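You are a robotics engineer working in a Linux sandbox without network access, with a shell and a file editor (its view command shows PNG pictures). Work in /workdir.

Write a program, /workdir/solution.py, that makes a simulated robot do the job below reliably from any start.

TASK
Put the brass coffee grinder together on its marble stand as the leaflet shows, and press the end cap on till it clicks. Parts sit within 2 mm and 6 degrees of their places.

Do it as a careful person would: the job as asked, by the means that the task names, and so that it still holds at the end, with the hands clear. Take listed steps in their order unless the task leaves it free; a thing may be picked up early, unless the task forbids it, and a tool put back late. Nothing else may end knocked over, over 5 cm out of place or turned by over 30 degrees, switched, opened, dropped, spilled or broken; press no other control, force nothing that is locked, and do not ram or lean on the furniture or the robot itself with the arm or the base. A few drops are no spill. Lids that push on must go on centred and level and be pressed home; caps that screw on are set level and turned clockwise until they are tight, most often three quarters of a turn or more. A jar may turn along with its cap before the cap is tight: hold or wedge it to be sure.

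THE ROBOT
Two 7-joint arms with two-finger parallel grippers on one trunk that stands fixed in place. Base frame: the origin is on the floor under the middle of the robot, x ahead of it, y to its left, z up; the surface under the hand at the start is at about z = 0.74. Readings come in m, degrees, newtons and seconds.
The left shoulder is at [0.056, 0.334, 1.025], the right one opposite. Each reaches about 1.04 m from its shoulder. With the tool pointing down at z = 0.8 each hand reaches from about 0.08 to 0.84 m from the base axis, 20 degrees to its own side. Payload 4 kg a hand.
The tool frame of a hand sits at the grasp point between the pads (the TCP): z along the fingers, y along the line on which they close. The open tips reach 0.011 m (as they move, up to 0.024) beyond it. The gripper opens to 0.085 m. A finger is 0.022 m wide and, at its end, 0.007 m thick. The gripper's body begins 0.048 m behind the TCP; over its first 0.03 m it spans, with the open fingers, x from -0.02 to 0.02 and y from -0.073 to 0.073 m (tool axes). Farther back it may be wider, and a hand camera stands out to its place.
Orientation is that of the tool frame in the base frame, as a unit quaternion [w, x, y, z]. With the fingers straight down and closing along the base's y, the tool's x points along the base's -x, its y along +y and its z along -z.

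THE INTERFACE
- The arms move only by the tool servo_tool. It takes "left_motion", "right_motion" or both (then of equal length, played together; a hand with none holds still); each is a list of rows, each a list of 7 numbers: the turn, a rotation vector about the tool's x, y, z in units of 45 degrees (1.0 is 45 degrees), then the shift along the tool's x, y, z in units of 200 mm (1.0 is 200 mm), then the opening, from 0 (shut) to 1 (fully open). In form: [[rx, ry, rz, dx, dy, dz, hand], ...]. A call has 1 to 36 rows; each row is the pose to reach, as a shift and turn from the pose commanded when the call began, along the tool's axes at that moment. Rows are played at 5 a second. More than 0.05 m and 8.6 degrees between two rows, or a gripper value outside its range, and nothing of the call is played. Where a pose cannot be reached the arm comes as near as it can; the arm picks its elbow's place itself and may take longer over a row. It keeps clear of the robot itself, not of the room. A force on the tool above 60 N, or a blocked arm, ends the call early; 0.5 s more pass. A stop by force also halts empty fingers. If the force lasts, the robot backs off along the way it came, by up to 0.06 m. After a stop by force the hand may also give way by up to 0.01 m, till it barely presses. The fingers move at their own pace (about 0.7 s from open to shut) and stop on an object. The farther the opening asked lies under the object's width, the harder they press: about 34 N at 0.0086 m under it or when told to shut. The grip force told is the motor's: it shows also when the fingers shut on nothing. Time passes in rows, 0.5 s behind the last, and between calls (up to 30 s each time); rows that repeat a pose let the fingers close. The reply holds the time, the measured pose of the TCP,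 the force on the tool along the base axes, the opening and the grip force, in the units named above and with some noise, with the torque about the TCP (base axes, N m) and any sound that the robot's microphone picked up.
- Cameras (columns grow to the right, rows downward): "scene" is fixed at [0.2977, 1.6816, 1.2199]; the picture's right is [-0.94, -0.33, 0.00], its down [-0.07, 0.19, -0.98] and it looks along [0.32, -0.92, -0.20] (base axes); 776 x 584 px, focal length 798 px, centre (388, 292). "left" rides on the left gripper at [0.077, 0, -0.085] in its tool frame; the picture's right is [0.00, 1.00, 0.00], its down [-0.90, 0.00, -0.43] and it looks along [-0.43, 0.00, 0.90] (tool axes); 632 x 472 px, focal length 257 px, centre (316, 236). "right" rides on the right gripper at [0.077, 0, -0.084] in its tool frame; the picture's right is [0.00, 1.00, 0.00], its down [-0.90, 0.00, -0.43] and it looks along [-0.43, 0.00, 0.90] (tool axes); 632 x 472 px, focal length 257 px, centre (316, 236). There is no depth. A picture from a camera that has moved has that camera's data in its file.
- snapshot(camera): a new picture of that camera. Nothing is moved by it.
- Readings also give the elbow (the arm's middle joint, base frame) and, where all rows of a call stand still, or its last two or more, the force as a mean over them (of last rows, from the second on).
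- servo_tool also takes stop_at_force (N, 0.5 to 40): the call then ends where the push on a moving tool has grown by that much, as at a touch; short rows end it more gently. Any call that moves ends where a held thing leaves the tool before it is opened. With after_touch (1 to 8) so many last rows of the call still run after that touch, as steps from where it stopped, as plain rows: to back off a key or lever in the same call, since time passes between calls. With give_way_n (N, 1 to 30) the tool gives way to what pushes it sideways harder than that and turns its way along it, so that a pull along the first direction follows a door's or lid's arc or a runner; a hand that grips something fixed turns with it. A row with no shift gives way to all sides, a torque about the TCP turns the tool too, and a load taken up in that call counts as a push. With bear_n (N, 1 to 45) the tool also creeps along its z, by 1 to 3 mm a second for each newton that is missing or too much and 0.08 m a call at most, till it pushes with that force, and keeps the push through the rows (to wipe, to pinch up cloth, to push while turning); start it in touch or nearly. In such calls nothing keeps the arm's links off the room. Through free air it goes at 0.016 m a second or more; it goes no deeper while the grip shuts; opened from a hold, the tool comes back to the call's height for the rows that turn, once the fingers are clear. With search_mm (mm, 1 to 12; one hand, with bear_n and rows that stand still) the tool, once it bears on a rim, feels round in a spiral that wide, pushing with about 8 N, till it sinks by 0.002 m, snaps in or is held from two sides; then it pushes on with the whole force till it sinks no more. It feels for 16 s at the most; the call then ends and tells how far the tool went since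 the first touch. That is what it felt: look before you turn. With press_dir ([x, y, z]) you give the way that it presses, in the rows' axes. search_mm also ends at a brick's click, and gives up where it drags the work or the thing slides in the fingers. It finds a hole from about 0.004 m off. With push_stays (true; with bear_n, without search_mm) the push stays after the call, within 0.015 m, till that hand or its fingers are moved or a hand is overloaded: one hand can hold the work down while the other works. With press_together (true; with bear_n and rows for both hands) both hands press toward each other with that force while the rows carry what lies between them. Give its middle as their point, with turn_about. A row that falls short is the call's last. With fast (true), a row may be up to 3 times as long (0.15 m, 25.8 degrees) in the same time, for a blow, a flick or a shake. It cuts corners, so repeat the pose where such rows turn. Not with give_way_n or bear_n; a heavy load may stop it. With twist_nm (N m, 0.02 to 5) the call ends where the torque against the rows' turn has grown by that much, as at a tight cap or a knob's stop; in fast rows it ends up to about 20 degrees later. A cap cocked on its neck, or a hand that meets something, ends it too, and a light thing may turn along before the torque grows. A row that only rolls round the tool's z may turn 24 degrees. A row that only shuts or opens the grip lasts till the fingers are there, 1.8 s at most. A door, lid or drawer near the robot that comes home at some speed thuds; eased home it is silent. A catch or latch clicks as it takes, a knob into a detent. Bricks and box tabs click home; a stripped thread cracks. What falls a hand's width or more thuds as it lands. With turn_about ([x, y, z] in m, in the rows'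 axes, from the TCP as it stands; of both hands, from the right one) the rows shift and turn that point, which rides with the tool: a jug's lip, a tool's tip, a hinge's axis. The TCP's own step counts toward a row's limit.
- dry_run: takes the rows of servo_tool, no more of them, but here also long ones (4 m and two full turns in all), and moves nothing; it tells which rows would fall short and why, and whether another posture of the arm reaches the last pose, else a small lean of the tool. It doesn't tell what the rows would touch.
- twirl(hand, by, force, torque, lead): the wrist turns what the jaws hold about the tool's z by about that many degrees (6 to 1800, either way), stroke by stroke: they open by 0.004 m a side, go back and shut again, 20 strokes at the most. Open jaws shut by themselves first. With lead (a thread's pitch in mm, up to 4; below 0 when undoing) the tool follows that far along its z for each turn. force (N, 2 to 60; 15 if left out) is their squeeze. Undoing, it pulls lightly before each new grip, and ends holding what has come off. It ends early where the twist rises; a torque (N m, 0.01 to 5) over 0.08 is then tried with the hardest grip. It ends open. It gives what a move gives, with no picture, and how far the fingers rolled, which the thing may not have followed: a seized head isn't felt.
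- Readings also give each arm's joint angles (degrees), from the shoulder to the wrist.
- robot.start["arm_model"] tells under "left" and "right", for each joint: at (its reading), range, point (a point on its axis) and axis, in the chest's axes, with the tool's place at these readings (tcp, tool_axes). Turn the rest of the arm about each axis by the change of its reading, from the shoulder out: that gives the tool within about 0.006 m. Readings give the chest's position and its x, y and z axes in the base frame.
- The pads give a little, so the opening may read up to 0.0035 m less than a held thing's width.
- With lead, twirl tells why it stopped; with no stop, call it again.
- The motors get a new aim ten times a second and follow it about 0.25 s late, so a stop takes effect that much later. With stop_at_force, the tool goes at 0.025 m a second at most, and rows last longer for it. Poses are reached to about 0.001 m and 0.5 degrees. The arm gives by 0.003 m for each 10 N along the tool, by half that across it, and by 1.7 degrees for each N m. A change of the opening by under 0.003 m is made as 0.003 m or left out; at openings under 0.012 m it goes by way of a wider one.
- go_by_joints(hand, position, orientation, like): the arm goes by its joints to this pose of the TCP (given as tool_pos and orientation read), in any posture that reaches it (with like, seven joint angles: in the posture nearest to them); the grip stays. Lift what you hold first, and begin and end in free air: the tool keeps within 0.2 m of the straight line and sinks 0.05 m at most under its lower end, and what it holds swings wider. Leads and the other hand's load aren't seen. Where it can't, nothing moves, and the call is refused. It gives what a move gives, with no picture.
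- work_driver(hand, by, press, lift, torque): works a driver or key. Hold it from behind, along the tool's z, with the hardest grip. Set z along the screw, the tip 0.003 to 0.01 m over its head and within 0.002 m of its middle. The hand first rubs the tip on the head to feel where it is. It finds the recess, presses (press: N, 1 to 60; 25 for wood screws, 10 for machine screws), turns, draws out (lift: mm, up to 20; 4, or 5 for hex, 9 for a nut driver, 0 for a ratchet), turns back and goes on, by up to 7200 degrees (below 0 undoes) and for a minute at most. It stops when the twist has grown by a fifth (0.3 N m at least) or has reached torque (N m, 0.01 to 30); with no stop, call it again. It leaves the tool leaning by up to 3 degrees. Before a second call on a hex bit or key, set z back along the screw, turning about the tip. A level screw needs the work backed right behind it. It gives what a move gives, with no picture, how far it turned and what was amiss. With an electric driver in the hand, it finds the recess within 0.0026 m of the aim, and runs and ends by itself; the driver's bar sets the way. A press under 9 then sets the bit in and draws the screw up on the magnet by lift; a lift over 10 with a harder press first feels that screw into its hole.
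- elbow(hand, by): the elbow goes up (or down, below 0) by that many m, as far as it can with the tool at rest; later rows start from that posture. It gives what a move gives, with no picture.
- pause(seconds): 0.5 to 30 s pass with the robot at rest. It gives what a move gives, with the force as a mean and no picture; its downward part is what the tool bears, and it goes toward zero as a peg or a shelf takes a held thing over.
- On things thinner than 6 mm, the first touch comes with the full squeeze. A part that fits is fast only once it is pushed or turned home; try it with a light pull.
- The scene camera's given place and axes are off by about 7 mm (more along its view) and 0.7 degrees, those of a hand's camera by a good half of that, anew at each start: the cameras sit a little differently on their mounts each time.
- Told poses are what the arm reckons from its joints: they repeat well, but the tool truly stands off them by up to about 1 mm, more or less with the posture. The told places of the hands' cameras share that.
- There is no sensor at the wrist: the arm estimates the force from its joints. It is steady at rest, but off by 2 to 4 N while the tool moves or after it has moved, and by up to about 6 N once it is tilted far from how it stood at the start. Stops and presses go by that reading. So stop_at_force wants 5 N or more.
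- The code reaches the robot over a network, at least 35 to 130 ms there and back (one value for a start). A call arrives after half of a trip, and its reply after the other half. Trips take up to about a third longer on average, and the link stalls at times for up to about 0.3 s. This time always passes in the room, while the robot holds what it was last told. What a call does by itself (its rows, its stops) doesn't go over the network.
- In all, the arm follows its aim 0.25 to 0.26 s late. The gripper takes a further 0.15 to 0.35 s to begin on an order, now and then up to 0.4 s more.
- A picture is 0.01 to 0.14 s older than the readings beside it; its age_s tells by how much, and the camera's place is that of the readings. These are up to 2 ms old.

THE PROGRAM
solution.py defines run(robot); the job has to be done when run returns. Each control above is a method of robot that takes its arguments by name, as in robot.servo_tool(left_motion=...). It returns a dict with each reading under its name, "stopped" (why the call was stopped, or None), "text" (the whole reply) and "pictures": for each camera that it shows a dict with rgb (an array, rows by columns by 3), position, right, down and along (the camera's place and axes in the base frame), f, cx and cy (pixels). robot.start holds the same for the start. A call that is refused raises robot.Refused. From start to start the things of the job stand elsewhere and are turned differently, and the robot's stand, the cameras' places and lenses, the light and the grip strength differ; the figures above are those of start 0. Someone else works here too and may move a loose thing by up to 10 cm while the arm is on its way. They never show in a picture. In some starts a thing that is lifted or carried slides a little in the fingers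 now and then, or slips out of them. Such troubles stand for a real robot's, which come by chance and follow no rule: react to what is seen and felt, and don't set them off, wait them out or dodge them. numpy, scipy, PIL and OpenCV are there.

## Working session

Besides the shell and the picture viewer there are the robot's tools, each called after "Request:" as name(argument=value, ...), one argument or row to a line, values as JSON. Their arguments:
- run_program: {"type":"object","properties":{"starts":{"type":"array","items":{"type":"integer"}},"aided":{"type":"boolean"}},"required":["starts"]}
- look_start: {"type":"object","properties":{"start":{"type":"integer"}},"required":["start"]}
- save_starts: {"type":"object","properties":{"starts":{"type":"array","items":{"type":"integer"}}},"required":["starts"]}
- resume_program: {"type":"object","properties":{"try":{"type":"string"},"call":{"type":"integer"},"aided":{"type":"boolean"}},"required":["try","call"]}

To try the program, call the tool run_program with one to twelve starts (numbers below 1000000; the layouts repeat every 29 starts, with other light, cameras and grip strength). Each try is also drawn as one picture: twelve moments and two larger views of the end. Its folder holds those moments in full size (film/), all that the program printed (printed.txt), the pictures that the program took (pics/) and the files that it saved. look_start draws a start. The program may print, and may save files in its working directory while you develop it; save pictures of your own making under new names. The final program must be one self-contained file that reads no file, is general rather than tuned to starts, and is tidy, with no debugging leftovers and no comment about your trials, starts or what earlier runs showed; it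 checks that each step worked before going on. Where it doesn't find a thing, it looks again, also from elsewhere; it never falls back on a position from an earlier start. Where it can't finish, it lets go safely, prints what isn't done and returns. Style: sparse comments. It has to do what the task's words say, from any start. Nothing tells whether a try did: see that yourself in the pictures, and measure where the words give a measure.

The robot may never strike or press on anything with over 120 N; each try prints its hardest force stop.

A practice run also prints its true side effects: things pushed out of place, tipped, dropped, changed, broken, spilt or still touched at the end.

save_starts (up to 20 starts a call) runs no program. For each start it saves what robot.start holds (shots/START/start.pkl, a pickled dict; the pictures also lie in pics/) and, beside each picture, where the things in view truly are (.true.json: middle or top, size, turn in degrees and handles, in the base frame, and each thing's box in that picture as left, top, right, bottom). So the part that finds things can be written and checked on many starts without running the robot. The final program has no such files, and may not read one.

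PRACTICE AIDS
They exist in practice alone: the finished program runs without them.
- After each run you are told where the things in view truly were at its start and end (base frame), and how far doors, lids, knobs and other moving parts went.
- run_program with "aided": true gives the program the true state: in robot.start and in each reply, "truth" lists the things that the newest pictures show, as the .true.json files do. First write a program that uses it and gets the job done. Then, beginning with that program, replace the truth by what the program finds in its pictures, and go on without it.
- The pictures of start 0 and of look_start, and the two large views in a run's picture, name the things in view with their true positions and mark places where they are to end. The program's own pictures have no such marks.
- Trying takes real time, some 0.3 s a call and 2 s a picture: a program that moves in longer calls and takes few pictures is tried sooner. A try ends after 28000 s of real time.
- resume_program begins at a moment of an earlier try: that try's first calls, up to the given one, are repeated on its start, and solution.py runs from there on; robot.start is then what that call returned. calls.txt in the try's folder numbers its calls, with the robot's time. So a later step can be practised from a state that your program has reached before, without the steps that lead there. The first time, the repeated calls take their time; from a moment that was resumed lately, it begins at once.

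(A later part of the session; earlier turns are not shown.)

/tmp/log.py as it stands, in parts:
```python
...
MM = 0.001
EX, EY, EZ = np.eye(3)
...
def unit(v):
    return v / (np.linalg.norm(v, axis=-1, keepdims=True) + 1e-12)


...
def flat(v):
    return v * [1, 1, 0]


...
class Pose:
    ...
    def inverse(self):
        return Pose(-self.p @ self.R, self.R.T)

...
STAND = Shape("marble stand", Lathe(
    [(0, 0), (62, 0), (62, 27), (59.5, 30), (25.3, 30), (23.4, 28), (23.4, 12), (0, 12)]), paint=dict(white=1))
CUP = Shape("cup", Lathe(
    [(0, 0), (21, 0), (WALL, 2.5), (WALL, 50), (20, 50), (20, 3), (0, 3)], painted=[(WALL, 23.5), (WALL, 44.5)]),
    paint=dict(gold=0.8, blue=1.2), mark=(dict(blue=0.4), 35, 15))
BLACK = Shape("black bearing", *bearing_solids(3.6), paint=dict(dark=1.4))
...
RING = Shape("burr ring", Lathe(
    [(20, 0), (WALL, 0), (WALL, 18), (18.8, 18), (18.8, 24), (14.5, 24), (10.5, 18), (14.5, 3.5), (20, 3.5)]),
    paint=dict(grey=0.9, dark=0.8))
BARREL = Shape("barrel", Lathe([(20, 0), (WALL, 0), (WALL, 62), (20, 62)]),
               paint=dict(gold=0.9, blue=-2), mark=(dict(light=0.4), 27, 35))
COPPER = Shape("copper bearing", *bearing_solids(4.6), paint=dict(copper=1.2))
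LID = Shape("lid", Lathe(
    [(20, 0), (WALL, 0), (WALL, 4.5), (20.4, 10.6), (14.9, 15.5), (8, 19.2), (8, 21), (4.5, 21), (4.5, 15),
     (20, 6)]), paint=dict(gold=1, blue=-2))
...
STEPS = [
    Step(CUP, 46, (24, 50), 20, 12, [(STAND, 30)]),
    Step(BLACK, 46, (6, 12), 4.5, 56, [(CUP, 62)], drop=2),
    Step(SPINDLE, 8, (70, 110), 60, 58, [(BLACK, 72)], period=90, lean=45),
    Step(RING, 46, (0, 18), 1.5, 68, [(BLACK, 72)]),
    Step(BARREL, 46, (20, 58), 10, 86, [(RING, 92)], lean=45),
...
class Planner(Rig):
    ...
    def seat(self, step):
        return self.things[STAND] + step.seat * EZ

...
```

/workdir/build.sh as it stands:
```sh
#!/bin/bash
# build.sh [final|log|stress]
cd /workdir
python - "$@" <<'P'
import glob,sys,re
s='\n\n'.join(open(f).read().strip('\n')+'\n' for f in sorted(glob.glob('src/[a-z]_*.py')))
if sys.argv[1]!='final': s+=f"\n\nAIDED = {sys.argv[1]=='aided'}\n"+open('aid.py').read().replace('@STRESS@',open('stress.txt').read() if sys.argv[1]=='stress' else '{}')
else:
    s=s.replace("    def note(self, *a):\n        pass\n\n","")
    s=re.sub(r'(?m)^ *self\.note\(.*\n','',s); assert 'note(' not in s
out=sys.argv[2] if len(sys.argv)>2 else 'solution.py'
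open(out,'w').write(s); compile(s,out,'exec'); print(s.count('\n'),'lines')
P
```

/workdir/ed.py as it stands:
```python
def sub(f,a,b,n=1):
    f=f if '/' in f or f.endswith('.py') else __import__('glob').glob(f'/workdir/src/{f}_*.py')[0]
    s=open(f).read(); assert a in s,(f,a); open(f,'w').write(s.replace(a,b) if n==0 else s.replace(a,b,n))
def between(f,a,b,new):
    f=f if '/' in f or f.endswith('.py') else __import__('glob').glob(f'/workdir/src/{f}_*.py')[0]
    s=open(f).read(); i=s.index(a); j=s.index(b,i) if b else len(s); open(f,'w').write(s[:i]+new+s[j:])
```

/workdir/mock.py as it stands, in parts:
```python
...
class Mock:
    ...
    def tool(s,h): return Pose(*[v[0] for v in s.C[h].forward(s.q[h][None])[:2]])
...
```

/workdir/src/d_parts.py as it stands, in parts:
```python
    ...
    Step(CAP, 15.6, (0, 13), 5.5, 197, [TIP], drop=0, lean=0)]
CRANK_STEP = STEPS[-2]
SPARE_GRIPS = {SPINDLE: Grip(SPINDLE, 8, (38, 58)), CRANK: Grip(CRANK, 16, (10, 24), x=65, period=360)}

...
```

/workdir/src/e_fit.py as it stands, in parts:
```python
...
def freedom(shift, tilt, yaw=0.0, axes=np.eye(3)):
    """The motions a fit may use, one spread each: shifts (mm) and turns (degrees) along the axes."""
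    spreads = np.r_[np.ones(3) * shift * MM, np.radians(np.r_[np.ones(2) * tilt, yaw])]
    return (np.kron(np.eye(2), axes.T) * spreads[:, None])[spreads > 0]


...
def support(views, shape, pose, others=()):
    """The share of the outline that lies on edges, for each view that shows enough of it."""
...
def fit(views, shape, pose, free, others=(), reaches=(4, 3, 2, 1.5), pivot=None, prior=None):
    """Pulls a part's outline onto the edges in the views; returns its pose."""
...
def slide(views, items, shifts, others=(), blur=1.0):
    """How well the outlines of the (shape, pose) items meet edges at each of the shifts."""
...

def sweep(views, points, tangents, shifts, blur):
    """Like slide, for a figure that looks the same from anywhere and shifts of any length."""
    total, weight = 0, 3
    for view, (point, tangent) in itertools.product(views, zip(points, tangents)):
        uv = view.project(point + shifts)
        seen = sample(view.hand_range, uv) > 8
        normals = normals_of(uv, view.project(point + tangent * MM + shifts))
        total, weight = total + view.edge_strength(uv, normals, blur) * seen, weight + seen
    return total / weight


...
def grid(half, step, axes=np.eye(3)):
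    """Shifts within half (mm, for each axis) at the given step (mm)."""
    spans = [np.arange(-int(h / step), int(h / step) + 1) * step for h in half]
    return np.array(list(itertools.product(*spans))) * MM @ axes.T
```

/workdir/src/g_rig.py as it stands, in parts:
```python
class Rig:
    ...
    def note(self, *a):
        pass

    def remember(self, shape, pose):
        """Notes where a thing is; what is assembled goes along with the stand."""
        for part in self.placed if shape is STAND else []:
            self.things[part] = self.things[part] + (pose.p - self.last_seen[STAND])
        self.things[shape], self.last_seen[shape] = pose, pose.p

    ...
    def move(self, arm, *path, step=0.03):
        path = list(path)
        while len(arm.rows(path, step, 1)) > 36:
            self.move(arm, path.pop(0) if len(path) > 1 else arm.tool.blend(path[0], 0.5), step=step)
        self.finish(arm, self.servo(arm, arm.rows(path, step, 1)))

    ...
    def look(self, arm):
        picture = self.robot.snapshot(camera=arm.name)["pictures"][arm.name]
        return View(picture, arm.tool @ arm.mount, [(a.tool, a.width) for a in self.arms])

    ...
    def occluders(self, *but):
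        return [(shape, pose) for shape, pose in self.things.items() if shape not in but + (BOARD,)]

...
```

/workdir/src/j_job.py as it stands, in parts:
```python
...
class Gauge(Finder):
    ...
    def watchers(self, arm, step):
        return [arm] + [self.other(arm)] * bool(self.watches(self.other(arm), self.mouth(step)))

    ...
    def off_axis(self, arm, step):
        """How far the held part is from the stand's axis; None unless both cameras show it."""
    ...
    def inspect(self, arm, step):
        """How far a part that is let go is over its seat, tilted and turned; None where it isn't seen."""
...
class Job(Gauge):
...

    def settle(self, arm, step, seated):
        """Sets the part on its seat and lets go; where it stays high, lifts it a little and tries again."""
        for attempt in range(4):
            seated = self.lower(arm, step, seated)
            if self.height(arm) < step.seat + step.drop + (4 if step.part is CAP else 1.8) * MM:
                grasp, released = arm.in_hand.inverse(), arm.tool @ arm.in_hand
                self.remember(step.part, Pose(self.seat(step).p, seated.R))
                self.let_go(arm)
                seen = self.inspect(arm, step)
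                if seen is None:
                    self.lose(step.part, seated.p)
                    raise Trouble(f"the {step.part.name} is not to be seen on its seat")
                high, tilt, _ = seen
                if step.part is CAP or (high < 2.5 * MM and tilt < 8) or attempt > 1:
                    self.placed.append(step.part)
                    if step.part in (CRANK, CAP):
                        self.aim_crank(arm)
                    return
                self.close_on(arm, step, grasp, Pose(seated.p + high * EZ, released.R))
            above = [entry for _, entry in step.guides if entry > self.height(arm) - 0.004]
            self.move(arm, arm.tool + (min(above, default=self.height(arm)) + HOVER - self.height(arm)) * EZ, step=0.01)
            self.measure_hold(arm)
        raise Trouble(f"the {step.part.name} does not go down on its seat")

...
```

View /workdir/pics/a.png

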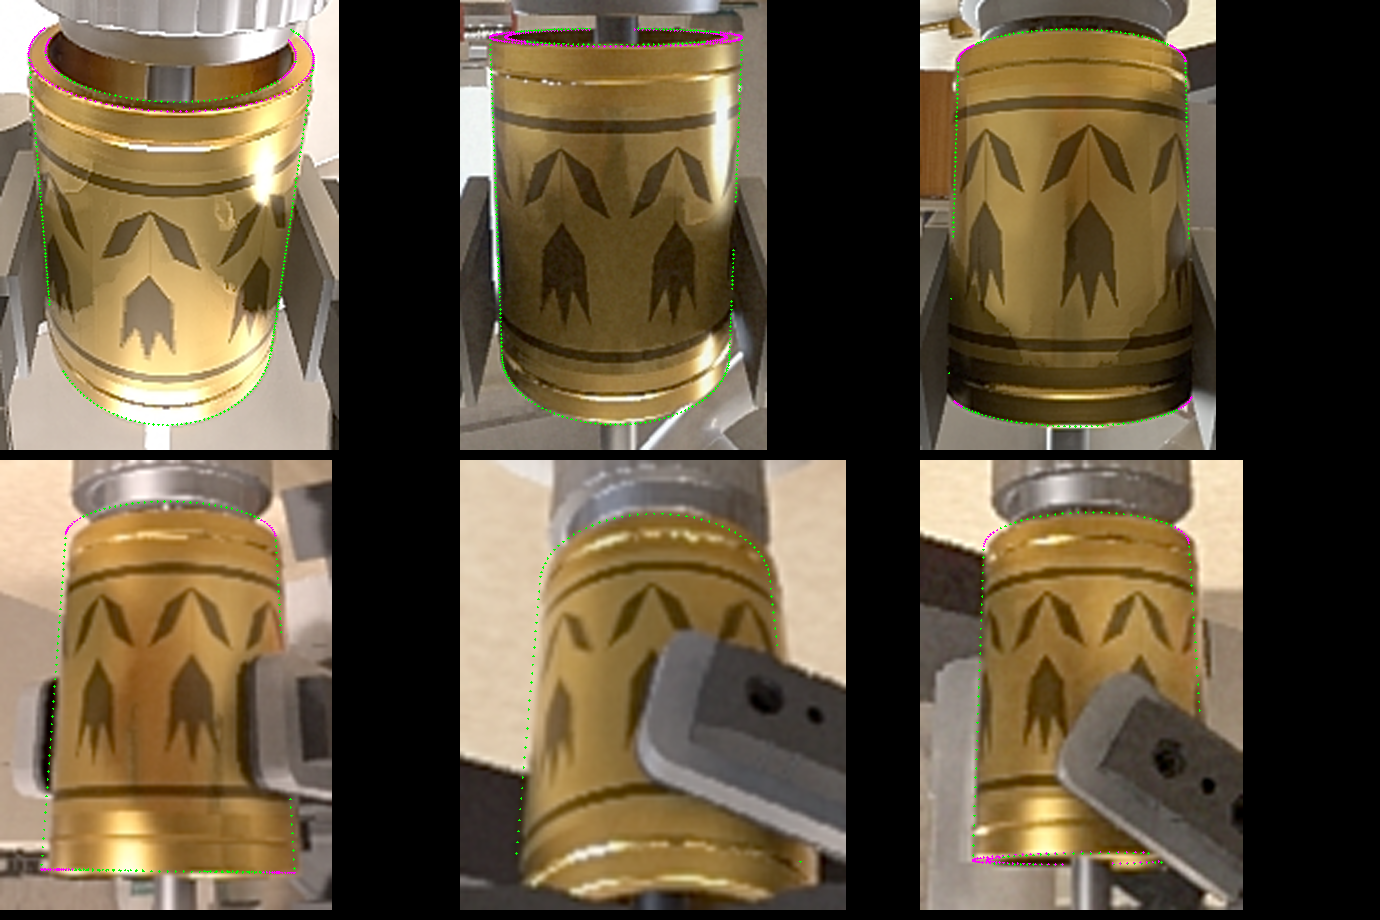

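```bash
cd /workdir && export OMP_NUM_THREADS=1 && python - <<'E'
from ed import *
between('j','    def off_axis(','    def inspect(','''    def off_axis(self, arm, step):
        """How far the held part is from the stand's axis; each camera tells that across its line of sight."""
        items = [(STAND, self.things[STAND]), (step.part, arm.tool @ arm.in_hand)]
        others, shifts, rows = self.occluders() + items[1:], grid((6, 6, 3), 1), [0.1 * EX, 0.1 * EY]
        for watcher in self.watchers(arm, step):
            view, shift, seen = self.look(watcher), 0, []
            for (shape, pose), reach in zip(items, (1, 0.4)):
                near = shift + reach * shifts
                start = pose + near[slide([view], [(shape, pose)], near, others).argmax()]
                found = fit([view], shape, start, freedom(2, 0), others, (2, 1.5, 1.5))
                shift = found.p - pose.p
                seen += [found.p] * int(sum(support([view], shape, found, others)) > 0.25)
            if len(seen) == 2:
                side = unit(np.cross(EZ, seen[1] - view.camera.p))
                rows.append(side + side @ (seen[1] - seen[0]) * EZ)
        rows = np.array(rows)
        return np.r_[np.linalg.lstsq(rows[:, :2], rows[:, 2], rcond=None)[0], 0]

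''')
E
time python t50.py '021_*' '028_*' '034_*' '035_*'
```

```text
cup             31 / 31 true rms/axis 0.24 err mean [-0.02 -0.12] err rms/axis 0.14 max 1.1 slope 0.63
black bearing   31 / 31 true rms/axis 0.45 err mean [0.07 0.02] err rms/axis 0.00 max 1.1 slope 0.90
burr ring       31 / 31 true rms/axis 0.55 err mean [-0.11  0.02] err rms/axis 0.15 max 1.1 slope 1.00
barrel          31 / 31 true rms/axis 0.74 err mean [-0.13  0.19] err rms/axis 0.37 max 1.6 slope 0.83
copper bearing  30 / 30 true rms/axis 1.08 err mean [0.02 0.13] err rms/axis 0.40 max 1.3 slope 1.04
lid             31 / 31 true rms/axis 1.00 err mean [ 0.03 -0.08] err rms/axis 0.28 max 1.9 slope 0.98
real	0m56.900s
user	0m56.078s
sys	0m1.687s
```

```bash
cd /workdir && export OMP_NUM_THREADS=1 && python - <<'E'
from ed import *
between('j','    def off_axis(','    def inspect(','''    def off_axis(self, arm, step):
        """How far the held part is from the stand's axis; each camera tells that across its line of sight."""
        stand, held = self.things[STAND], arm.tool @ arm.in_hand
        others, sides, offsets = self.occluders() + [(step.part, held)], [0.1 * EX, 0.1 * EY], [0, 0]
        for watcher in self.watchers(arm, step):
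            view = self.look(watcher)
            foot = spot_near(view, STAND, stand, grid((6, 6, 3), 1), others)
            part = foot and spot_near(view, step.part, held + (foot.p - stand.p), grid((2.5, 2.5, 1.5), 0.5), others)
            if part:
                sides.append(unit(np.cross(EZ, part.p - view.camera.p)))
                offsets.append(sides[-1] @ (part.p - foot.p))
        return np.linalg.lstsq(np.array(sides), offsets, rcond=None)[0]

''')
sub('e','''def sweep(views''','''def spot_near(view, shape, pose, shifts, others):
    """The pose, shifted to where the view shows the thing; None where it doesn't."""
    pose = pose + shifts[slide([view], [(shape, pose)], shifts, others).argmax()]
    pose = fit([view], shape, pose, freedom(2, 0), others, (2, 1.5, 1.5))
    return pose if sum(support([view], shape, pose, others)) > 0.25 else None


def sweep(views''')
sub('d','''CRANK_STEP = STEPS[-2]
''','''CRANK_STEP, BODY = STEPS[-2], (CUP, BLACK, RING, BARREL, COPPER, LID)
''')
sub('j','''                grasp, released = arm.in_hand.inverse(), arm.tool @ arm.in_hand
                self.remember(step.part, Pose(self.seat(step).p, seated.R))
''','''                if step.part in BODY:
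                    self.centre(arm, step)
                grasp, released = arm.in_hand.inverse(), arm.tool @ arm.in_hand
                self.remember(step.part, Pose(self.seat(step).p, seated.R))
''')
sub('j','''    def settle(self, arm, step, seated):
''','''    def centre(self, arm, step):
        """Shifts the part within its play to the stand's axis, so that the play doesn't add up in the stack."""
        off = self.off_axis(arm, step)
        goal = arm.tool - unit(off) * min(np.linalg.norm(off), 1.5 * MM)
        for _ in range(3):
            if np.linalg.norm(flat(goal.p - arm.tool.p)) > 0.3 * MM:
                self.move(arm, goal)
        self.note('centre', off * 1000, (arm.tool.p - goal.p) * 1000, arm.force)

    def settle(self, arm, step, seated):
''')
E
time python t50.py '028_*' '035_*'; ./build.sh log
```

```text
cup             14 / 14 true rms/axis nan err mean [-0.19 -0.15] err rms/axis 0.15 max 1.1 slope 0.35
black bearing   14 / 14 true rms/axis 0.44 err mean [0.03 0.09] err rms/axis 0.00 max 0.7 slope 0.88
burr ring       14 / 14 true rms/axis 0.58 err mean [-0.11  0.06] err rms/axis 0.20 max 1.1 slope 1.24
barrel          14 / 14 true rms/axis 0.85 err mean [-0.12  0.4 ] err rms/axis 0.34 max 1.2 slope 0.96
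copper bearing  14 / 14 true rms/axis 1.19 err mean [0.13 0.29] err rms/axis 0.44 max 1.3 slope 1.07
lid             14 / 14 true rms/axis 0.91 err mean [0.19 0.02] err rms/axis 0.25 max 1.3 slope 0.90
2204 lines/workdir/t50.py:28: RuntimeWarning: invalid value encountered in sqrt
  print('%-15s'%STEPS[k].part.name,len(o),'/',sum(x[1]==k for x in out),'true rms/axis %.2f'%np.sqrt((T**2).mean()-1/6),'err mean',d.mean(0),'err rms/axis %.2f'%np.sqrt(max(0,(d**2).mean()-1/6)),'max',np.abs(d).max().round(1),'slope %.2f'%((M*T).sum()/(M*M).sum()))

real	0m24.895s
user	0m24.748s
sys	0m0.512s
```

Request:
run_program(
  starts=[4002,4005,4008,4011,4014,4017,4020,4023,4026,4029,4030,4033],
  aided=true,
)

```text
start 4002: the program ran to its end; ended at 687 s after 774 calls; force stops 0; side effects: none; picture: runs/036_start4002/film.png
truly, at the start (base frame, m): marble stand middle [0.488, -0.061, 0.763], turned -44.0 degrees; grinder cup middle [0.729, 0.416, 0.777], turned 58.0 degrees; black bearing middle [0.659, -0.347, 0.757], turned -109.0 degrees; burr spindle middle [0.67, -0.085, 0.827], turned -90.0 degrees; burr ring middle [0.77, 0.336, 0.764], turned 131.0 degrees; grinder barrel middle [0.523, -0.198, 0.783], turned -37.0 degrees; copper bearing middle [0.694, 0.214, 0.76], turned 0.0 degrees; domed lid middle [0.486, 0.077, 0.75], turned 107.0 degrees; red collar middle [0.552, 0.301, 0.756], turned 14.0 degrees; grinder crank middle [0.642, 0.476, 0.766], turned -157.0 degrees; end cap middle [0.671, -0.127, 0.761], turned -161.0 degrees; grinder board middle [0.685, 0.075, 0.753], turned -90.0 degrees; turkish delight box middle [0.764, -0.41, 0.751], turned 6.0 degrees
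truly, at the end (base frame, m): marble stand middle [0.42, -0.06, 0.755], turned -44.0 degrees; grinder cup middle [0.42, -0.06, 0.777], turned -16.0 degrees; black bearing middle [0.421, -0.06, 0.804], turned -60.0 degrees; burr ring middle [0.422, -0.06, 0.82], turned 76.0 degrees; grinder barrel middle [0.423, -0.06, 0.857], turned -46.0 degrees; copper bearing middle [0.422, -0.06, 0.89], turned -32.0 degrees; domed lid middle [0.422, -0.06, 0.904], turned 167.0 degrees; red collar middle [0.422, -0.06, 0.919], turned -32.0 degrees; grinder crank middle [0.422, -0.093, 0.936], turned -90.0 degrees; end cap middle [0.422, -0.06, 0.947], turned -156.0 degrees; grinder board middle [0.685, 0.075, 0.753], turned -90.0 degrees
truly, parts that move: brown mailer left inner wall turns from 90 (shut) to 0 (open) degrees: 0 at the start, 0 to 0 on the way, 0 at the end; brown mailer left wall top turns from 90 (shut) to 0 (open) degrees: 0 at the start, 0 to 0 on the way, 0 at the end; brown mailer left lid wing turns from 90 (shut) to 0 (open) degrees: 0 at the start, 0 to 0 on the way, 0 at the end
<run_path>.Trouble: the end cap has not clicked
placed 10 clicked False cpu 84

start 4005: the program ran to its end; ended at 497 s after 527 calls; force stops 0; side effects: none; picture: runs/036_start4005/film.png
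truly, at the start (base frame, m): marble stand middle [0.499, 0.038, 0.764], turned 79.0 degrees; grinder cup middle [0.502, 0.205, 0.771], turned 80.0 degrees; black bearing middle [0.731, -0.225, 0.76], turned -123.0 degrees; burr spindle middle [0.67, -0.135, 0.827], turned -90.0 degrees; burr ring middle [0.649, 0.212, 0.764], turned -116.0 degrees; grinder barrel middle [0.529, -0.148, 0.783], turned 153.0 degrees; copper bearing middle [0.753, 0.236, 0.76], turned -1.0 degrees; domed lid middle [0.537, -0.336, 0.762], turned -99.0 degrees; red collar middle [0.583, 0.43, 0.756], turned 96.0 degrees; grinder crank middle [0.497, 0.341, 0.762], turned 13.0 degrees; end cap middle [0.665, -0.265, 0.761], turned -131.0 degrees
truly, at the end (base frame, m): marble stand middle [0.535, 0.04, 0.767], turned 75.0 degrees; grinder cup middle [0.535, 0.04, 0.789], turned 108.0 degrees; black bearing middle [0.534, 0.039, 0.816], turned -94.0 degrees; burr ring middle [0.536, 0.039, 0.832], turned -131.0 degrees; grinder barrel middle [0.535, 0.04, 0.869], turned 153.0 degrees; copper bearing middle [0.535, 0.04, 0.902], turned -31.0 degrees; domed lid middle [0.535, 0.04, 0.916], turned -70.0 degrees; red collar middle [0.535, 0.04, 0.931], turned 96.0 degrees; grinder crank middle [0.535, 0.008, 0.948], turned -90.0 degrees; end cap middle [0.535, 0.041, 0.958], turned -100.0 degrees
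truly, parts that move: brown mailer left inner wall turns from 90 (shut) to 0 (open) degrees: 0 at the start, 0 to 0 on the way, 0 at the end; brown mailer left wall top turns from 90 (shut) to 0 (open) degrees: 0 at the start, 0 to 0 on the way, 0 at the end; brown mailer left lid wing turns from 90 (shut) to 0 (open) degrees: 0 at the start, 0 to 0 on the way, 0 at the end
placed 10 clicked True cpu 69

start 4008: the program ran to its end; ended at 560 s after 326 calls; force stops 0; side effects: none; picture: runs/036_start4008/film.png
truly, at the start (base frame, m): marble stand middle [0.509, 0.046, 0.765], turned -55.0 degrees; grinder cup middle [0.487, 0.26, 0.765], turned 43.0 degrees; black bearing middle [0.742, -0.339, 0.76], turned 62.0 degrees; burr spindle middle [0.67, -0.135, 0.827], turned -90.0 degrees; burr ring middle [0.751, 0.26, 0.764], turned 97.0 degrees; grinder barrel middle [0.493, -0.342, 0.776], turned 84.0 degrees; copper bearing middle [0.747, 0.141, 0.76], turned 101.0 degrees; domed lid middle [0.483, -0.253, 0.75], turned 57.0 degrees; red collar middle [0.627, 0.119, 0.756], turned 37.0 degrees; grinder crank middle [0.563, 0.411, 0.766], turned 38.0 degrees; end cap middle [0.706, -0.183, 0.761], turned 91.0 degrees; grinder board middle [0.685, 0.025, 0.753], turned -90.0 degrees
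truly, at the end (base frame, m): marble stand middle [0.541, 0.047, 0.767], turned -54.0 degrees; grinder cup middle [0.542, 0.047, 0.789], turned 43.0 degrees; black bearing middle [0.541, 0.046, 0.816], turned -43.0 degrees; burr spindle middle [0.543, -0.015, 0.797], turned -105.0 degrees; burr ring middle [0.751, 0.26, 0.764], turned 97.0 degrees; grinder barrel middle [0.493, -0.342, 0.776], turned 84.0 degrees; copper bearing middle [0.747, 0.141, 0.76], turned 101.0 degrees; domed lid middle [0.483, -0.253, 0.75], turned 57.0 degrees; red collar middle [0.627, 0.119, 0.756], turned 37.0 degrees; grinder crank middle [0.563, 0.411, 0.766], turned 38.0 degrees; end cap middle [0.706, -0.183, 0.761], turned 90.0 degrees; grinder board middle [0.685, 0.025, 0.753], turned -90.0 degrees
truly, parts that move: brown mailer left inner wall turns from 90 (shut) to 0 (open) degrees: 0 at the start, 0 to 0 on the way, 0 at the end; brown mailer left wall top turns from 90 (shut) to 0 (open) degrees: 0 at the start, 0 to 0 on the way, 0 at the end; brown mailer left lid wing turns from 90 (shut) to 0 (open) degrees: 0 at the start, 0 to 0 on the way, 0 at the end
Trying again: the spindle is not to be seen on its seat
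Trying again: the spindle is nowhere to be seen
Trying again: the spindle is nowhere to be seen
Trying again: the spindle is nowhere to be seen
AttributeError: 'NoneType' object has no attribute 'to_world'
placed 2 clicked False cpu 172

start 4011: the program ran to its end; ended at 513 s after 542 calls; force stops 0; side effects: none; picture: runs/036_start4011/film.png
truly, at the start (base frame, m): marble stand middle [0.487, -0.016, 0.764], turned 94.0 degrees; grinder cup middle [0.673, 0.29, 0.777], turned 171.0 degrees; black bearing middle [0.716, -0.442, 0.76], turned 132.0 degrees; burr spindle middle [0.658, -0.229, 0.827], turned -90.0 degrees; burr ring middle [0.689, 0.187, 0.764], turned 28.0 degrees; grinder barrel middle [0.532, -0.189, 0.783], turned -49.0 degrees; copper bearing middle [0.744, 0.114, 0.76], turned -76.0 degrees; domed lid middle [0.579, -0.45, 0.762], turned -103.0 degrees; red collar middle [0.619, 0.025, 0.756], turned -122.0 degrees; grinder crank middle [0.553, 0.204, 0.766], turned -51.0 degrees; end cap middle [0.707, -0.223, 0.761], turned 21.0 degrees; grinder board middle [0.672, -0.069, 0.753], turned -90.0 degrees
truly, at the end (base frame, m): marble stand middle [0.529, -0.018, 0.767], turned 95.0 degrees; grinder cup middle [0.53, -0.018, 0.789], turned 124.0 degrees; black bearing middle [0.53, -0.018, 0.816], turned 176.0 degrees; burr ring middle [0.53, -0.017, 0.832], turned 13.0 degrees; grinder barrel middle [0.53, -0.017, 0.869], turned -48.0 degrees; copper bearing middle [0.531, -0.018, 0.902], turned -105.0 degrees; domed lid middle [0.531, -0.018, 0.916], turned -103.0 degrees; red collar middle [0.531, -0.018, 0.931], turned -121.0 degrees; grinder crank middle [0.531, -0.051, 0.948], turned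 -89.0 degrees; end cap middle [0.531, -0.018, 0.958], turned 21.0 degrees
truly, parts that move: brown mailer left inner wall turns from 90 (shut) to 0 (open) degrees: 0 at the start, 0 to 0 on the way, 0 at the end; brown mailer left lid wing turns from 90 (shut) to 0 (open) degrees: 0 at the start, 0 to 0 on the way, 0 at the end
placed 10 clicked True cpu 71

start 4014: the program ran to its end; ended at 741 s after 546 calls; force stops 0; side effects: none; picture: runs/036_start4014/film.png
truly, at the start (base frame, m): marble stand middle [0.549, 0.03, 0.767], turned -143.0 degrees; grinder cup middle [0.526, 0.221, 0.777], turned 70.0 degrees; black bearing middle [0.751, -0.121, 0.76], turned 7.0 degrees; burr spindle middle [0.67, -0.135, 0.827], turned -90.0 degrees; burr ring middle [0.754, 0.244, 0.764], turned -141.0 degrees; grinder barrel middle [0.471, -0.277, 0.762], turned -91.0 degrees; copper bearing middle [0.748, 0.109, 0.76], turned -18.0 degrees; domed lid middle [0.612, -0.29, 0.762], turned 149.0 degrees; red collar middle [0.522, 0.346, 0.756], turned -16.0 degrees; grinder crank middle [0.677, 0.375, 0.766], turned 171.0 degrees; end cap middle [0.662, -0.178, 0.761], turned -88.0 degrees; grinder board middle [0.685, 0.025, 0.753], turned -90.0 degrees
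truly, at the end (base frame, m): marble stand middle [0.549, 0.03, 0.767], turned -142.0 degrees; grinder cup middle [0.549, 0.029, 0.789], turned 72.0 degrees; black bearing middle [0.549, 0.03, 0.816], turned -28.0 degrees; burr spindle middle [0.549, 0.03, 0.884], turned -90.0 degrees; burr ring middle [0.549, 0.03, 0.832], turned -171.0 degrees; copper bearing middle [0.748, 0.109, 0.76], turned -18.0 degrees; domed lid middle [0.612, -0.29, 0.762], turned 149.0 degrees; red collar middle [0.522, 0.346, 0.756], turned -16.0 degrees; grinder crank middle [0.677, 0.375, 0.766], turned 171.0 degrees; end cap middle [0.662, -0.178, 0.761], turned -88.0 degrees; grinder board middle [0.685, 0.025, 0.753], turned -90.0 degrees; grinder leaflet middle [1.004, 0.026, 0.873], turned -99.0 degrees
truly, parts that move: brown mailer left inner wall turns from 90 (shut) to 0 (open) degrees: 0 at the start, 0 to 0 on the way, 0 at the end; brown mailer left wall top turns from 90 (shut) to 0 (open) degrees: 0 at the start, 0 to 0 on the way, 0 at the end
Trying again: the barrel slipped out of the fingers
Trying again: the barrel slipped out of the fingers
Trying again: the barrel is nowhere to be seen
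Trying again: the barrel is nowhere to be seen
Trying again: the barrel is nowhere to be seen
Trying again: the barrel is nowhere to be seen
Trying again: the barrel is nowhere to be seen
Trying again: the barrel is nowhere to be seen
KeyboardInterrupt
placed 4 clicked False cpu 128

start 4017: the program ran to its end; ended at 587 s after 549 calls; force stops 0; side effects: none; picture: runs/036_start4017/film.png
truly, at the start (base frame, m): marble stand middle [0.527, -0.052, 0.767], turned -118.0 degrees; grinder cup middle [0.541, 0.161, 0.777], turned -78.0 degrees; black bearing middle [0.74, -0.301, 0.76], turned -95.0 degrees; burr spindle middle [0.67, -0.135, 0.827], turned -90.0 degrees; burr ring middle [0.719, 0.222, 0.764], turned 5.0 degrees; grinder barrel middle [0.487, -0.29, 0.771], turned -110.0 degrees; copper bearing middle [0.739, 0.292, 0.76], turned -173.0 degrees; domed lid middle [0.619, -0.234, 0.762], turned 130.0 degrees; red collar middle [0.565, 0.391, 0.756], turned -141.0 degrees; grinder crank middle [0.755, 0.378, 0.766], turned 84.0 degrees; end cap middle [0.723, -0.21, 0.761], turned 167.0 degrees; grinder board middle [0.685, 0.025, 0.753], turned -90.0 degrees
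truly, at the end (base frame, m): marble stand middle [0.538, -0.053, 0.767], turned -118.0 degrees; grinder cup middle [0.538, -0.052, 0.789], turned -91.0 degrees; black bearing middle [0.538, -0.053, 0.816], turned -62.0 degrees; burr ring middle [0.539, -0.054, 0.832], turned 169.0 degrees; grinder barrel middle [0.538, -0.054, 0.869], turned -108.0 degrees; copper bearing middle [0.539, -0.054, 0.902], turned 161.0 degrees; domed lid middle [0.539, -0.054, 0.916], turned 104.0 degrees; red collar middle [0.539, -0.054, 0.931], turned -138.0 degrees; grinder crank middle [0.54, -0.087, 0.948], turned -89.0 degrees; end cap middle [0.539, -0.054, 0.958], turned -148.0 degrees
truly, parts that move: brown mailer left inner wall turns from 90 (shut) to 0 (open) degrees: 0 at the start, 0 to 0 on the way, 0 at the end; brown mailer left wall top turns from 90 (shut) to 0 (open) degrees: 0 at the start, 0 to 0 on the way, 0 at the end; brown mailer left lid wing turns from 90 (shut) to 0 (open) degrees: 0 at the start, 0 to 0 on the way, 0 at the end
Trying again: the black bearing slipped out of the fingers
Trying again: the burr ring slipped out of the fingers
placed 10 clicked True cpu 69

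start 4020: the program ran to its end; ended at 515 s after 528 calls; force stops 0; side effects: none; picture: runs/036_start4020/film.png
truly, at the start (base frame, m): marble stand middle [0.572, -0.106, 0.767], turned 34.0 degrees; grinder cup middle [0.665, 0.26, 0.777], turned -17.0 degrees; black bearing middle [0.647, -0.435, 0.76], turned 69.0 degrees; burr spindle middle [0.67, -0.235, 0.827], turned -90.0 degrees; burr ring middle [0.741, 0.122, 0.764], turned 39.0 degrees; grinder barrel middle [0.495, -0.234, 0.771], turned -9.0 degrees; copper bearing middle [0.65, 0.034, 0.76], turned 26.0 degrees; domed lid middle [0.484, -0.391, 0.75], turned 179.0 degrees; red collar middle [0.567, 0.139, 0.756], turned 73.0 degrees; grinder crank middle [0.531, 0.271, 0.766], turned 151.0 degrees; end cap middle [0.741, -0.456, 0.761], turned 78.0 degrees; grinder board middle [0.685, -0.075, 0.753], turned -90.0 degrees
truly, at the end (base frame, m): marble stand middle [0.572, -0.106, 0.767], turned 34.0 degrees; grinder cup middle [0.572, -0.105, 0.789], turned -32.0 degrees; black bearing middle [0.572, -0.106, 0.816], turned 100.0 degrees; burr ring middle [0.572, -0.107, 0.832], turned 25.0 degrees; grinder barrel middle [0.572, -0.106, 0.869], turned -23.0 degrees; copper bearing middle [0.572, -0.107, 0.902], turned 41.0 degrees; domed lid middle [0.573, -0.106, 0.916], turned 149.0 degrees; red collar middle [0.572, -0.106, 0.931], turned 73.0 degrees; grinder crank middle [0.574, -0.139, 0.947], turned -89.0 degrees; end cap middle [0.573, -0.106, 0.958], turned 94.0 degrees
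truly, parts that move: brown mailer left inner wall turns from 90 (shut) to 0 (open) degrees: 0 at the start, 0 to 0 on the way, 0 at the end; brown mailer left lid wing turns from 90 (shut) to 0 (open) degrees: 0 at the start, 0 to 0 on the way, 0 at the end
placed 10 clicked True cpu 79

start 4023: the program ran to its end; ended at 569 s after 533 calls; force stops 0; side effects: none; picture: runs/036_start4023/film.png
truly, at the start (base frame, m): marble stand middle [0.631, 0.031, 0.767], turned 101.0 degrees; grinder cup middle [0.583, 0.455, 0.777], turned 107.0 degrees; black bearing middle [0.759, -0.149, 0.76], turned -46.0 degrees; burr spindle middle [0.67, -0.085, 0.827], turned -90.0 degrees; burr ring middle [0.735, 0.348, 0.764], turned 123.0 degrees; grinder barrel middle [0.47, 0.07, 0.763], turned 96.0 degrees; copper bearing middle [0.734, 0.245, 0.76], turned 135.0 degrees; domed lid middle [0.512, -0.29, 0.76], turned -114.0 degrees; red collar middle [0.555, 0.234, 0.756], turned 75.0 degrees; grinder crank middle [0.552, 0.369, 0.766], turned 3.0 degrees; end cap middle [0.733, -0.321, 0.761], turned 21.0 degrees; grinder board middle [0.685, 0.075, 0.753], turned -90.0 degrees
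truly, at the end (base frame, m): marble stand middle [0.631, 0.031, 0.767], turned 101.0 degrees; grinder cup middle [0.632, 0.031, 0.789], turned 75.0 degrees; black bearing middle [0.631, 0.031, 0.816], turned -15.0 degrees; burr ring middle [0.631, 0.032, 0.832], turned 106.0 degrees; grinder barrel middle [0.631, 0.032, 0.869], turned -120.0 degrees; copper bearing middle [0.631, 0.031, 0.902], turned 121.0 degrees; domed lid middle [0.631, 0.031, 0.916], turned 115.0 degrees; red collar middle [0.631, 0.031, 0.931], turned 66.0 degrees; grinder crank middle [0.632, -0.002, 0.948], turned -89.0 degrees; end cap middle [0.632, 0.031, 0.958], turned 21.0 degrees
truly, parts that move: brown mailer left inner wall turns from 90 (shut) to 0 (open) degrees: 0 at the start, 0 to 0 on the way, 0 at the end; brown mailer left wall top turns from 90 (shut) to 0 (open) degrees: 0 at the start, 0 to 0 on the way, 0 at the end; brown mailer left lid wing turns from 90 (shut) to 0 (open) degrees: 0 at the start, 0 to 0 on the way, 0 at the end
Trying again: the copper bearing slipped out of the fingers
placed 10 clicked True cpu 83

start 4026: the program ran to its end; ended at 536 s after 554 calls; force stops 0; side effects: none; picture: runs/036_start4026/film.png
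truly, at the start (base frame, m): marble stand middle [0.541, 0.049, 0.763], turned -44.0 degrees; grinder cup middle [0.693, 0.377, 0.777], turned 125.0 degrees; black bearing middle [0.775, -0.236, 0.76], turned 118.0 degrees; burr spindle middle [0.72, -0.135, 0.827], turned -90.0 degrees; burr ring middle [0.749, 0.102, 0.764], turned 159.0 degrees; grinder barrel middle [0.508, -0.271, 0.762], turned -95.0 degrees; copper bearing middle [0.804, 0.266, 0.76], turned 53.0 degrees; domed lid middle [0.669, -0.202, 0.762], turned -42.0 degrees; red collar middle [0.578, 0.343, 0.756], turned 46.0 degrees; grinder crank middle [0.808, 0.356, 0.766], turned -12.0 degrees; end cap middle [0.733, -0.363, 0.761], turned -29.0 degrees; grinder board middle [0.735, 0.025, 0.753], turned -90.0 degrees
truly, at the end (base frame, m): marble stand middle [0.499, 0.053, 0.755], turned -44.0 degrees; grinder cup middle [0.499, 0.053, 0.777], turned 78.0 degrees; black bearing middle [0.499, 0.052, 0.804], turned 179.0 degrees; burr ring middle [0.499, 0.053, 0.82], turned 129.0 degrees; grinder barrel middle [0.499, 0.052, 0.857], turned 119.0 degrees; copper bearing middle [0.5, 0.053, 0.89], turned -9.0 degrees; domed lid middle [0.5, 0.053, 0.904], turned -72.0 degrees; red collar middle [0.5, 0.053, 0.919], turned 37.0 degrees; grinder crank middle [0.5, 0.02, 0.936], turned -90.0 degrees; end cap middle [0.5, 0.053, 0.946], turned 32.0 degrees
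truly, parts that move: brown mailer left lid wing turns from 90 (shut) to 0 (open) degrees: 0 at the start, 0 to 0 on the way, 0 at the end; brown mailer left inner wall turns from 90 (shut) to 0 (open) degrees: 0 at the start, 0 to 0 on the way, 0 at the end
placed 10 clicked True cpu 68

start 4029: the program ran to its end; ended at 594 s after 563 calls; force stops 0; side effects: none; picture: runs/036_start4029/film.png
truly, at the start (base frame, m): marble stand middle [0.547, -0.022, 0.767], turned -116.0 degrees; grinder cup middle [0.564, 0.402, 0.777], turned -157.0 degrees; black bearing middle [0.741, -0.249, 0.76], turned 94.0 degrees; burr spindle middle [0.67, -0.085, 0.827], turned -90.0 degrees; burr ring middle [0.739, 0.326, 0.764], turned 123.0 degrees; grinder barrel middle [0.467, -0.236, 0.763], turned -79.0 degrees; copper bearing middle [0.716, 0.237, 0.76], turned 110.0 degrees; domed lid middle [0.56, -0.332, 0.762], turned -17.0 degrees; red collar middle [0.658, 0.358, 0.756], turned 139.0 degrees; grinder crank middle [0.493, 0.298, 0.761], turned -141.0 degrees; end cap middle [0.672, -0.301, 0.761], turned 171.0 degrees; grinder board middle [0.685, 0.075, 0.753], turned -90.0 degrees; turkish delight box middle [0.764, -0.41, 0.751], turned 6.0 degrees
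truly, at the end (base frame, m): marble stand middle [0.547, -0.022, 0.767], turned -116.0 degrees; grinder cup middle [0.548, -0.022, 0.789], turned -165.0 degrees; black bearing middle [0.548, -0.023, 0.816], turned -44.0 degrees; burr ring middle [0.547, -0.022, 0.832], turned 91.0 degrees; grinder barrel middle [0.547, -0.022, 0.869], turned 92.0 degrees; copper bearing middle [0.548, -0.022, 0.902], turned 78.0 degrees; domed lid middle [0.548, -0.022, 0.916], turned -47.0 degrees; red collar middle [0.548, -0.022, 0.931], turned 144.0 degrees; grinder crank middle [0.548, -0.054, 0.948], turned -90.0 degrees; end cap middle [0.548, -0.021, 0.958], turned 156.0 degrees
truly, parts that move: brown mailer left inner wall turns from 90 (shut) to 0 (open) degrees: 0 at the start, 0 to 0 on the way, 0 at the end; brown mailer left wall top turns from 90 (shut) to 0 (open) degrees: 0 at the start, 0 to 0 on the way, 0 at the end; brown mailer left lid wing turns from 90 (shut) to 0 (open) degrees: 0 at the start, 0 to 0 on the way, 0 at the end
Trying again: the black bearing slipped out of the fingers
Trying again: the burr ring slipped out of the fingers
Trying again: the fingers did not close on the red collar
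placed 10 clicked True cpu 79

start 4030: the program ran to its end; ended at 614 s after 540 calls; force stops 0; side effects: none; picture: runs/036_start4030/film.png
truly, at the start (base frame, m): marble stand middle [0.625, 0.075, 0.767], turned -90.0 degrees; grinder cup middle [0.503, 0.172, 0.772], turned -51.0 degrees; black bearing middle [0.727, -0.103, 0.76], turned -90.0 degrees; burr spindle middle [0.67, -0.085, 0.827], turned -90.0 degrees; burr ring middle [0.748, 0.157, 0.764], turned 36.0 degrees; grinder barrel middle [0.615, -0.295, 0.783], turned 174.0 degrees; copper bearing middle [0.738, 0.243, 0.76], turned 57.0 degrees; domed lid middle [0.521, 0.016, 0.762], turned 87.0 degrees; red collar middle [0.637, 0.366, 0.756], turned -93.0 degrees; grinder crank middle [0.625, 0.468, 0.766], turned 148.0 degrees; end cap middle [0.707, -0.304, 0.761], turned -10.0 degrees; grinder board middle [0.685, 0.075, 0.753], turned -90.0 degrees
truly, at the end (base frame, m): marble stand middle [0.625, 0.075, 0.767], turned -90.0 degrees; grinder cup middle [0.626, 0.074, 0.789], turned -1.0 degrees; black bearing middle [0.625, 0.075, 0.816], turned -20.0 degrees; burr ring middle [0.625, 0.074, 0.832], turned 24.0 degrees; grinder barrel middle [0.625, 0.073, 0.869], turned -146.0 degrees; copper bearing middle [0.625, 0.074, 0.902], turned 40.0 degrees; domed lid middle [0.625, 0.075, 0.916], turned 118.0 degrees; red collar middle [0.625, 0.075, 0.931], turned -134.0 degrees; grinder crank middle [0.625, 0.041, 0.948], turned -91.0 degrees; end cap middle [0.625, 0.074, 0.958], turned 20.0 degrees
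truly, parts that move: brown mailer left inner wall turns from 90 (shut) to 0 (open) degrees: 0 at the start, 0 to 0 on the way, 0 at the end; brown mailer left wall top turns from 90 (shut) to 0 (open) degrees: 0 at the start, 0 to 0 on the way, 0 at the end; brown mailer left lid wing turns from 90 (shut) to 0 (open) degrees: 0 at the start, 0 to 0 on the way, 0 at the end
Trying again: the right arm has no clear way
Trying again: the right arm has no clear way
Trying again: the black bearing slipped out of the fingers
Trying again: the barrel slipped out of the fingers
placed 10 clicked True cpu 76

start 4033: the program ran to its end; ended at 564 s after 562 calls; force stops 0; side effects: none; picture: runs/036_start4033/film.png
truly, at the start (base frame, m): marble stand middle [0.623, 0.133, 0.767], turned -8.0 degrees; grinder cup middle [0.599, 0.453, 0.777], turned 78.0 degrees; black bearing middle [0.736, -0.259, 0.76], turned -34.0 degrees; burr spindle middle [0.67, -0.085, 0.827], turned -90.0 degrees; burr ring middle [0.767, 0.222, 0.764], turned 16.0 degrees; grinder barrel middle [0.468, -0.02, 0.763], turned 81.0 degrees; copper bearing middle [0.717, 0.301, 0.76], turned -46.0 degrees; domed lid middle [0.591, -0.067, 0.762], turned 66.0 degrees; red collar middle [0.623, 0.363, 0.756], turned 51.0 degrees; grinder crank middle [0.567, 0.301, 0.766], turned 46.0 degrees; end cap middle [0.643, -0.143, 0.761], turned -73.0 degrees; grinder board middle [0.685, 0.075, 0.753], turned -90.0 degrees
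truly, at the end (base frame, m): marble stand middle [0.623, 0.133, 0.767], turned -8.0 degrees; grinder cup middle [0.624, 0.133, 0.789], turned 62.0 degrees; black bearing middle [0.624, 0.132, 0.816], turned 118.0 degrees; burr ring middle [0.623, 0.133, 0.832], turned -14.0 degrees; grinder barrel middle [0.623, 0.133, 0.869], turned -60.0 degrees; copper bearing middle [0.624, 0.133, 0.902], turned -61.0 degrees; domed lid middle [0.625, 0.133, 0.916], turned 67.0 degrees; red collar middle [0.624, 0.132, 0.931], turned 37.0 degrees; grinder crank middle [0.624, 0.099, 0.947], turned -90.0 degrees; end cap middle [0.625, 0.132, 0.958], turned -66.0 degrees
truly, parts that move: brown mailer left inner wall turns from 90 (shut) to 0 (open) degrees: 0 at the start, 0 to 0 on the way, 0 at the end; brown mailer left wall top turns from 90 (shut) to 0 (open) degrees: 0 at the start, 0 to 0 on the way, 0 at the end; brown mailer left lid wing turns from 90 (shut) to 0 (open) degrees: 0 at the start, 0 to 0 on the way, 0 at the end; brown mailer left back ear turns from 90 (shut) to 0 (open) degrees: 0 at the start, 0 to 0 on the way, 0 at the end
placed 10 clicked True cpu 78
```

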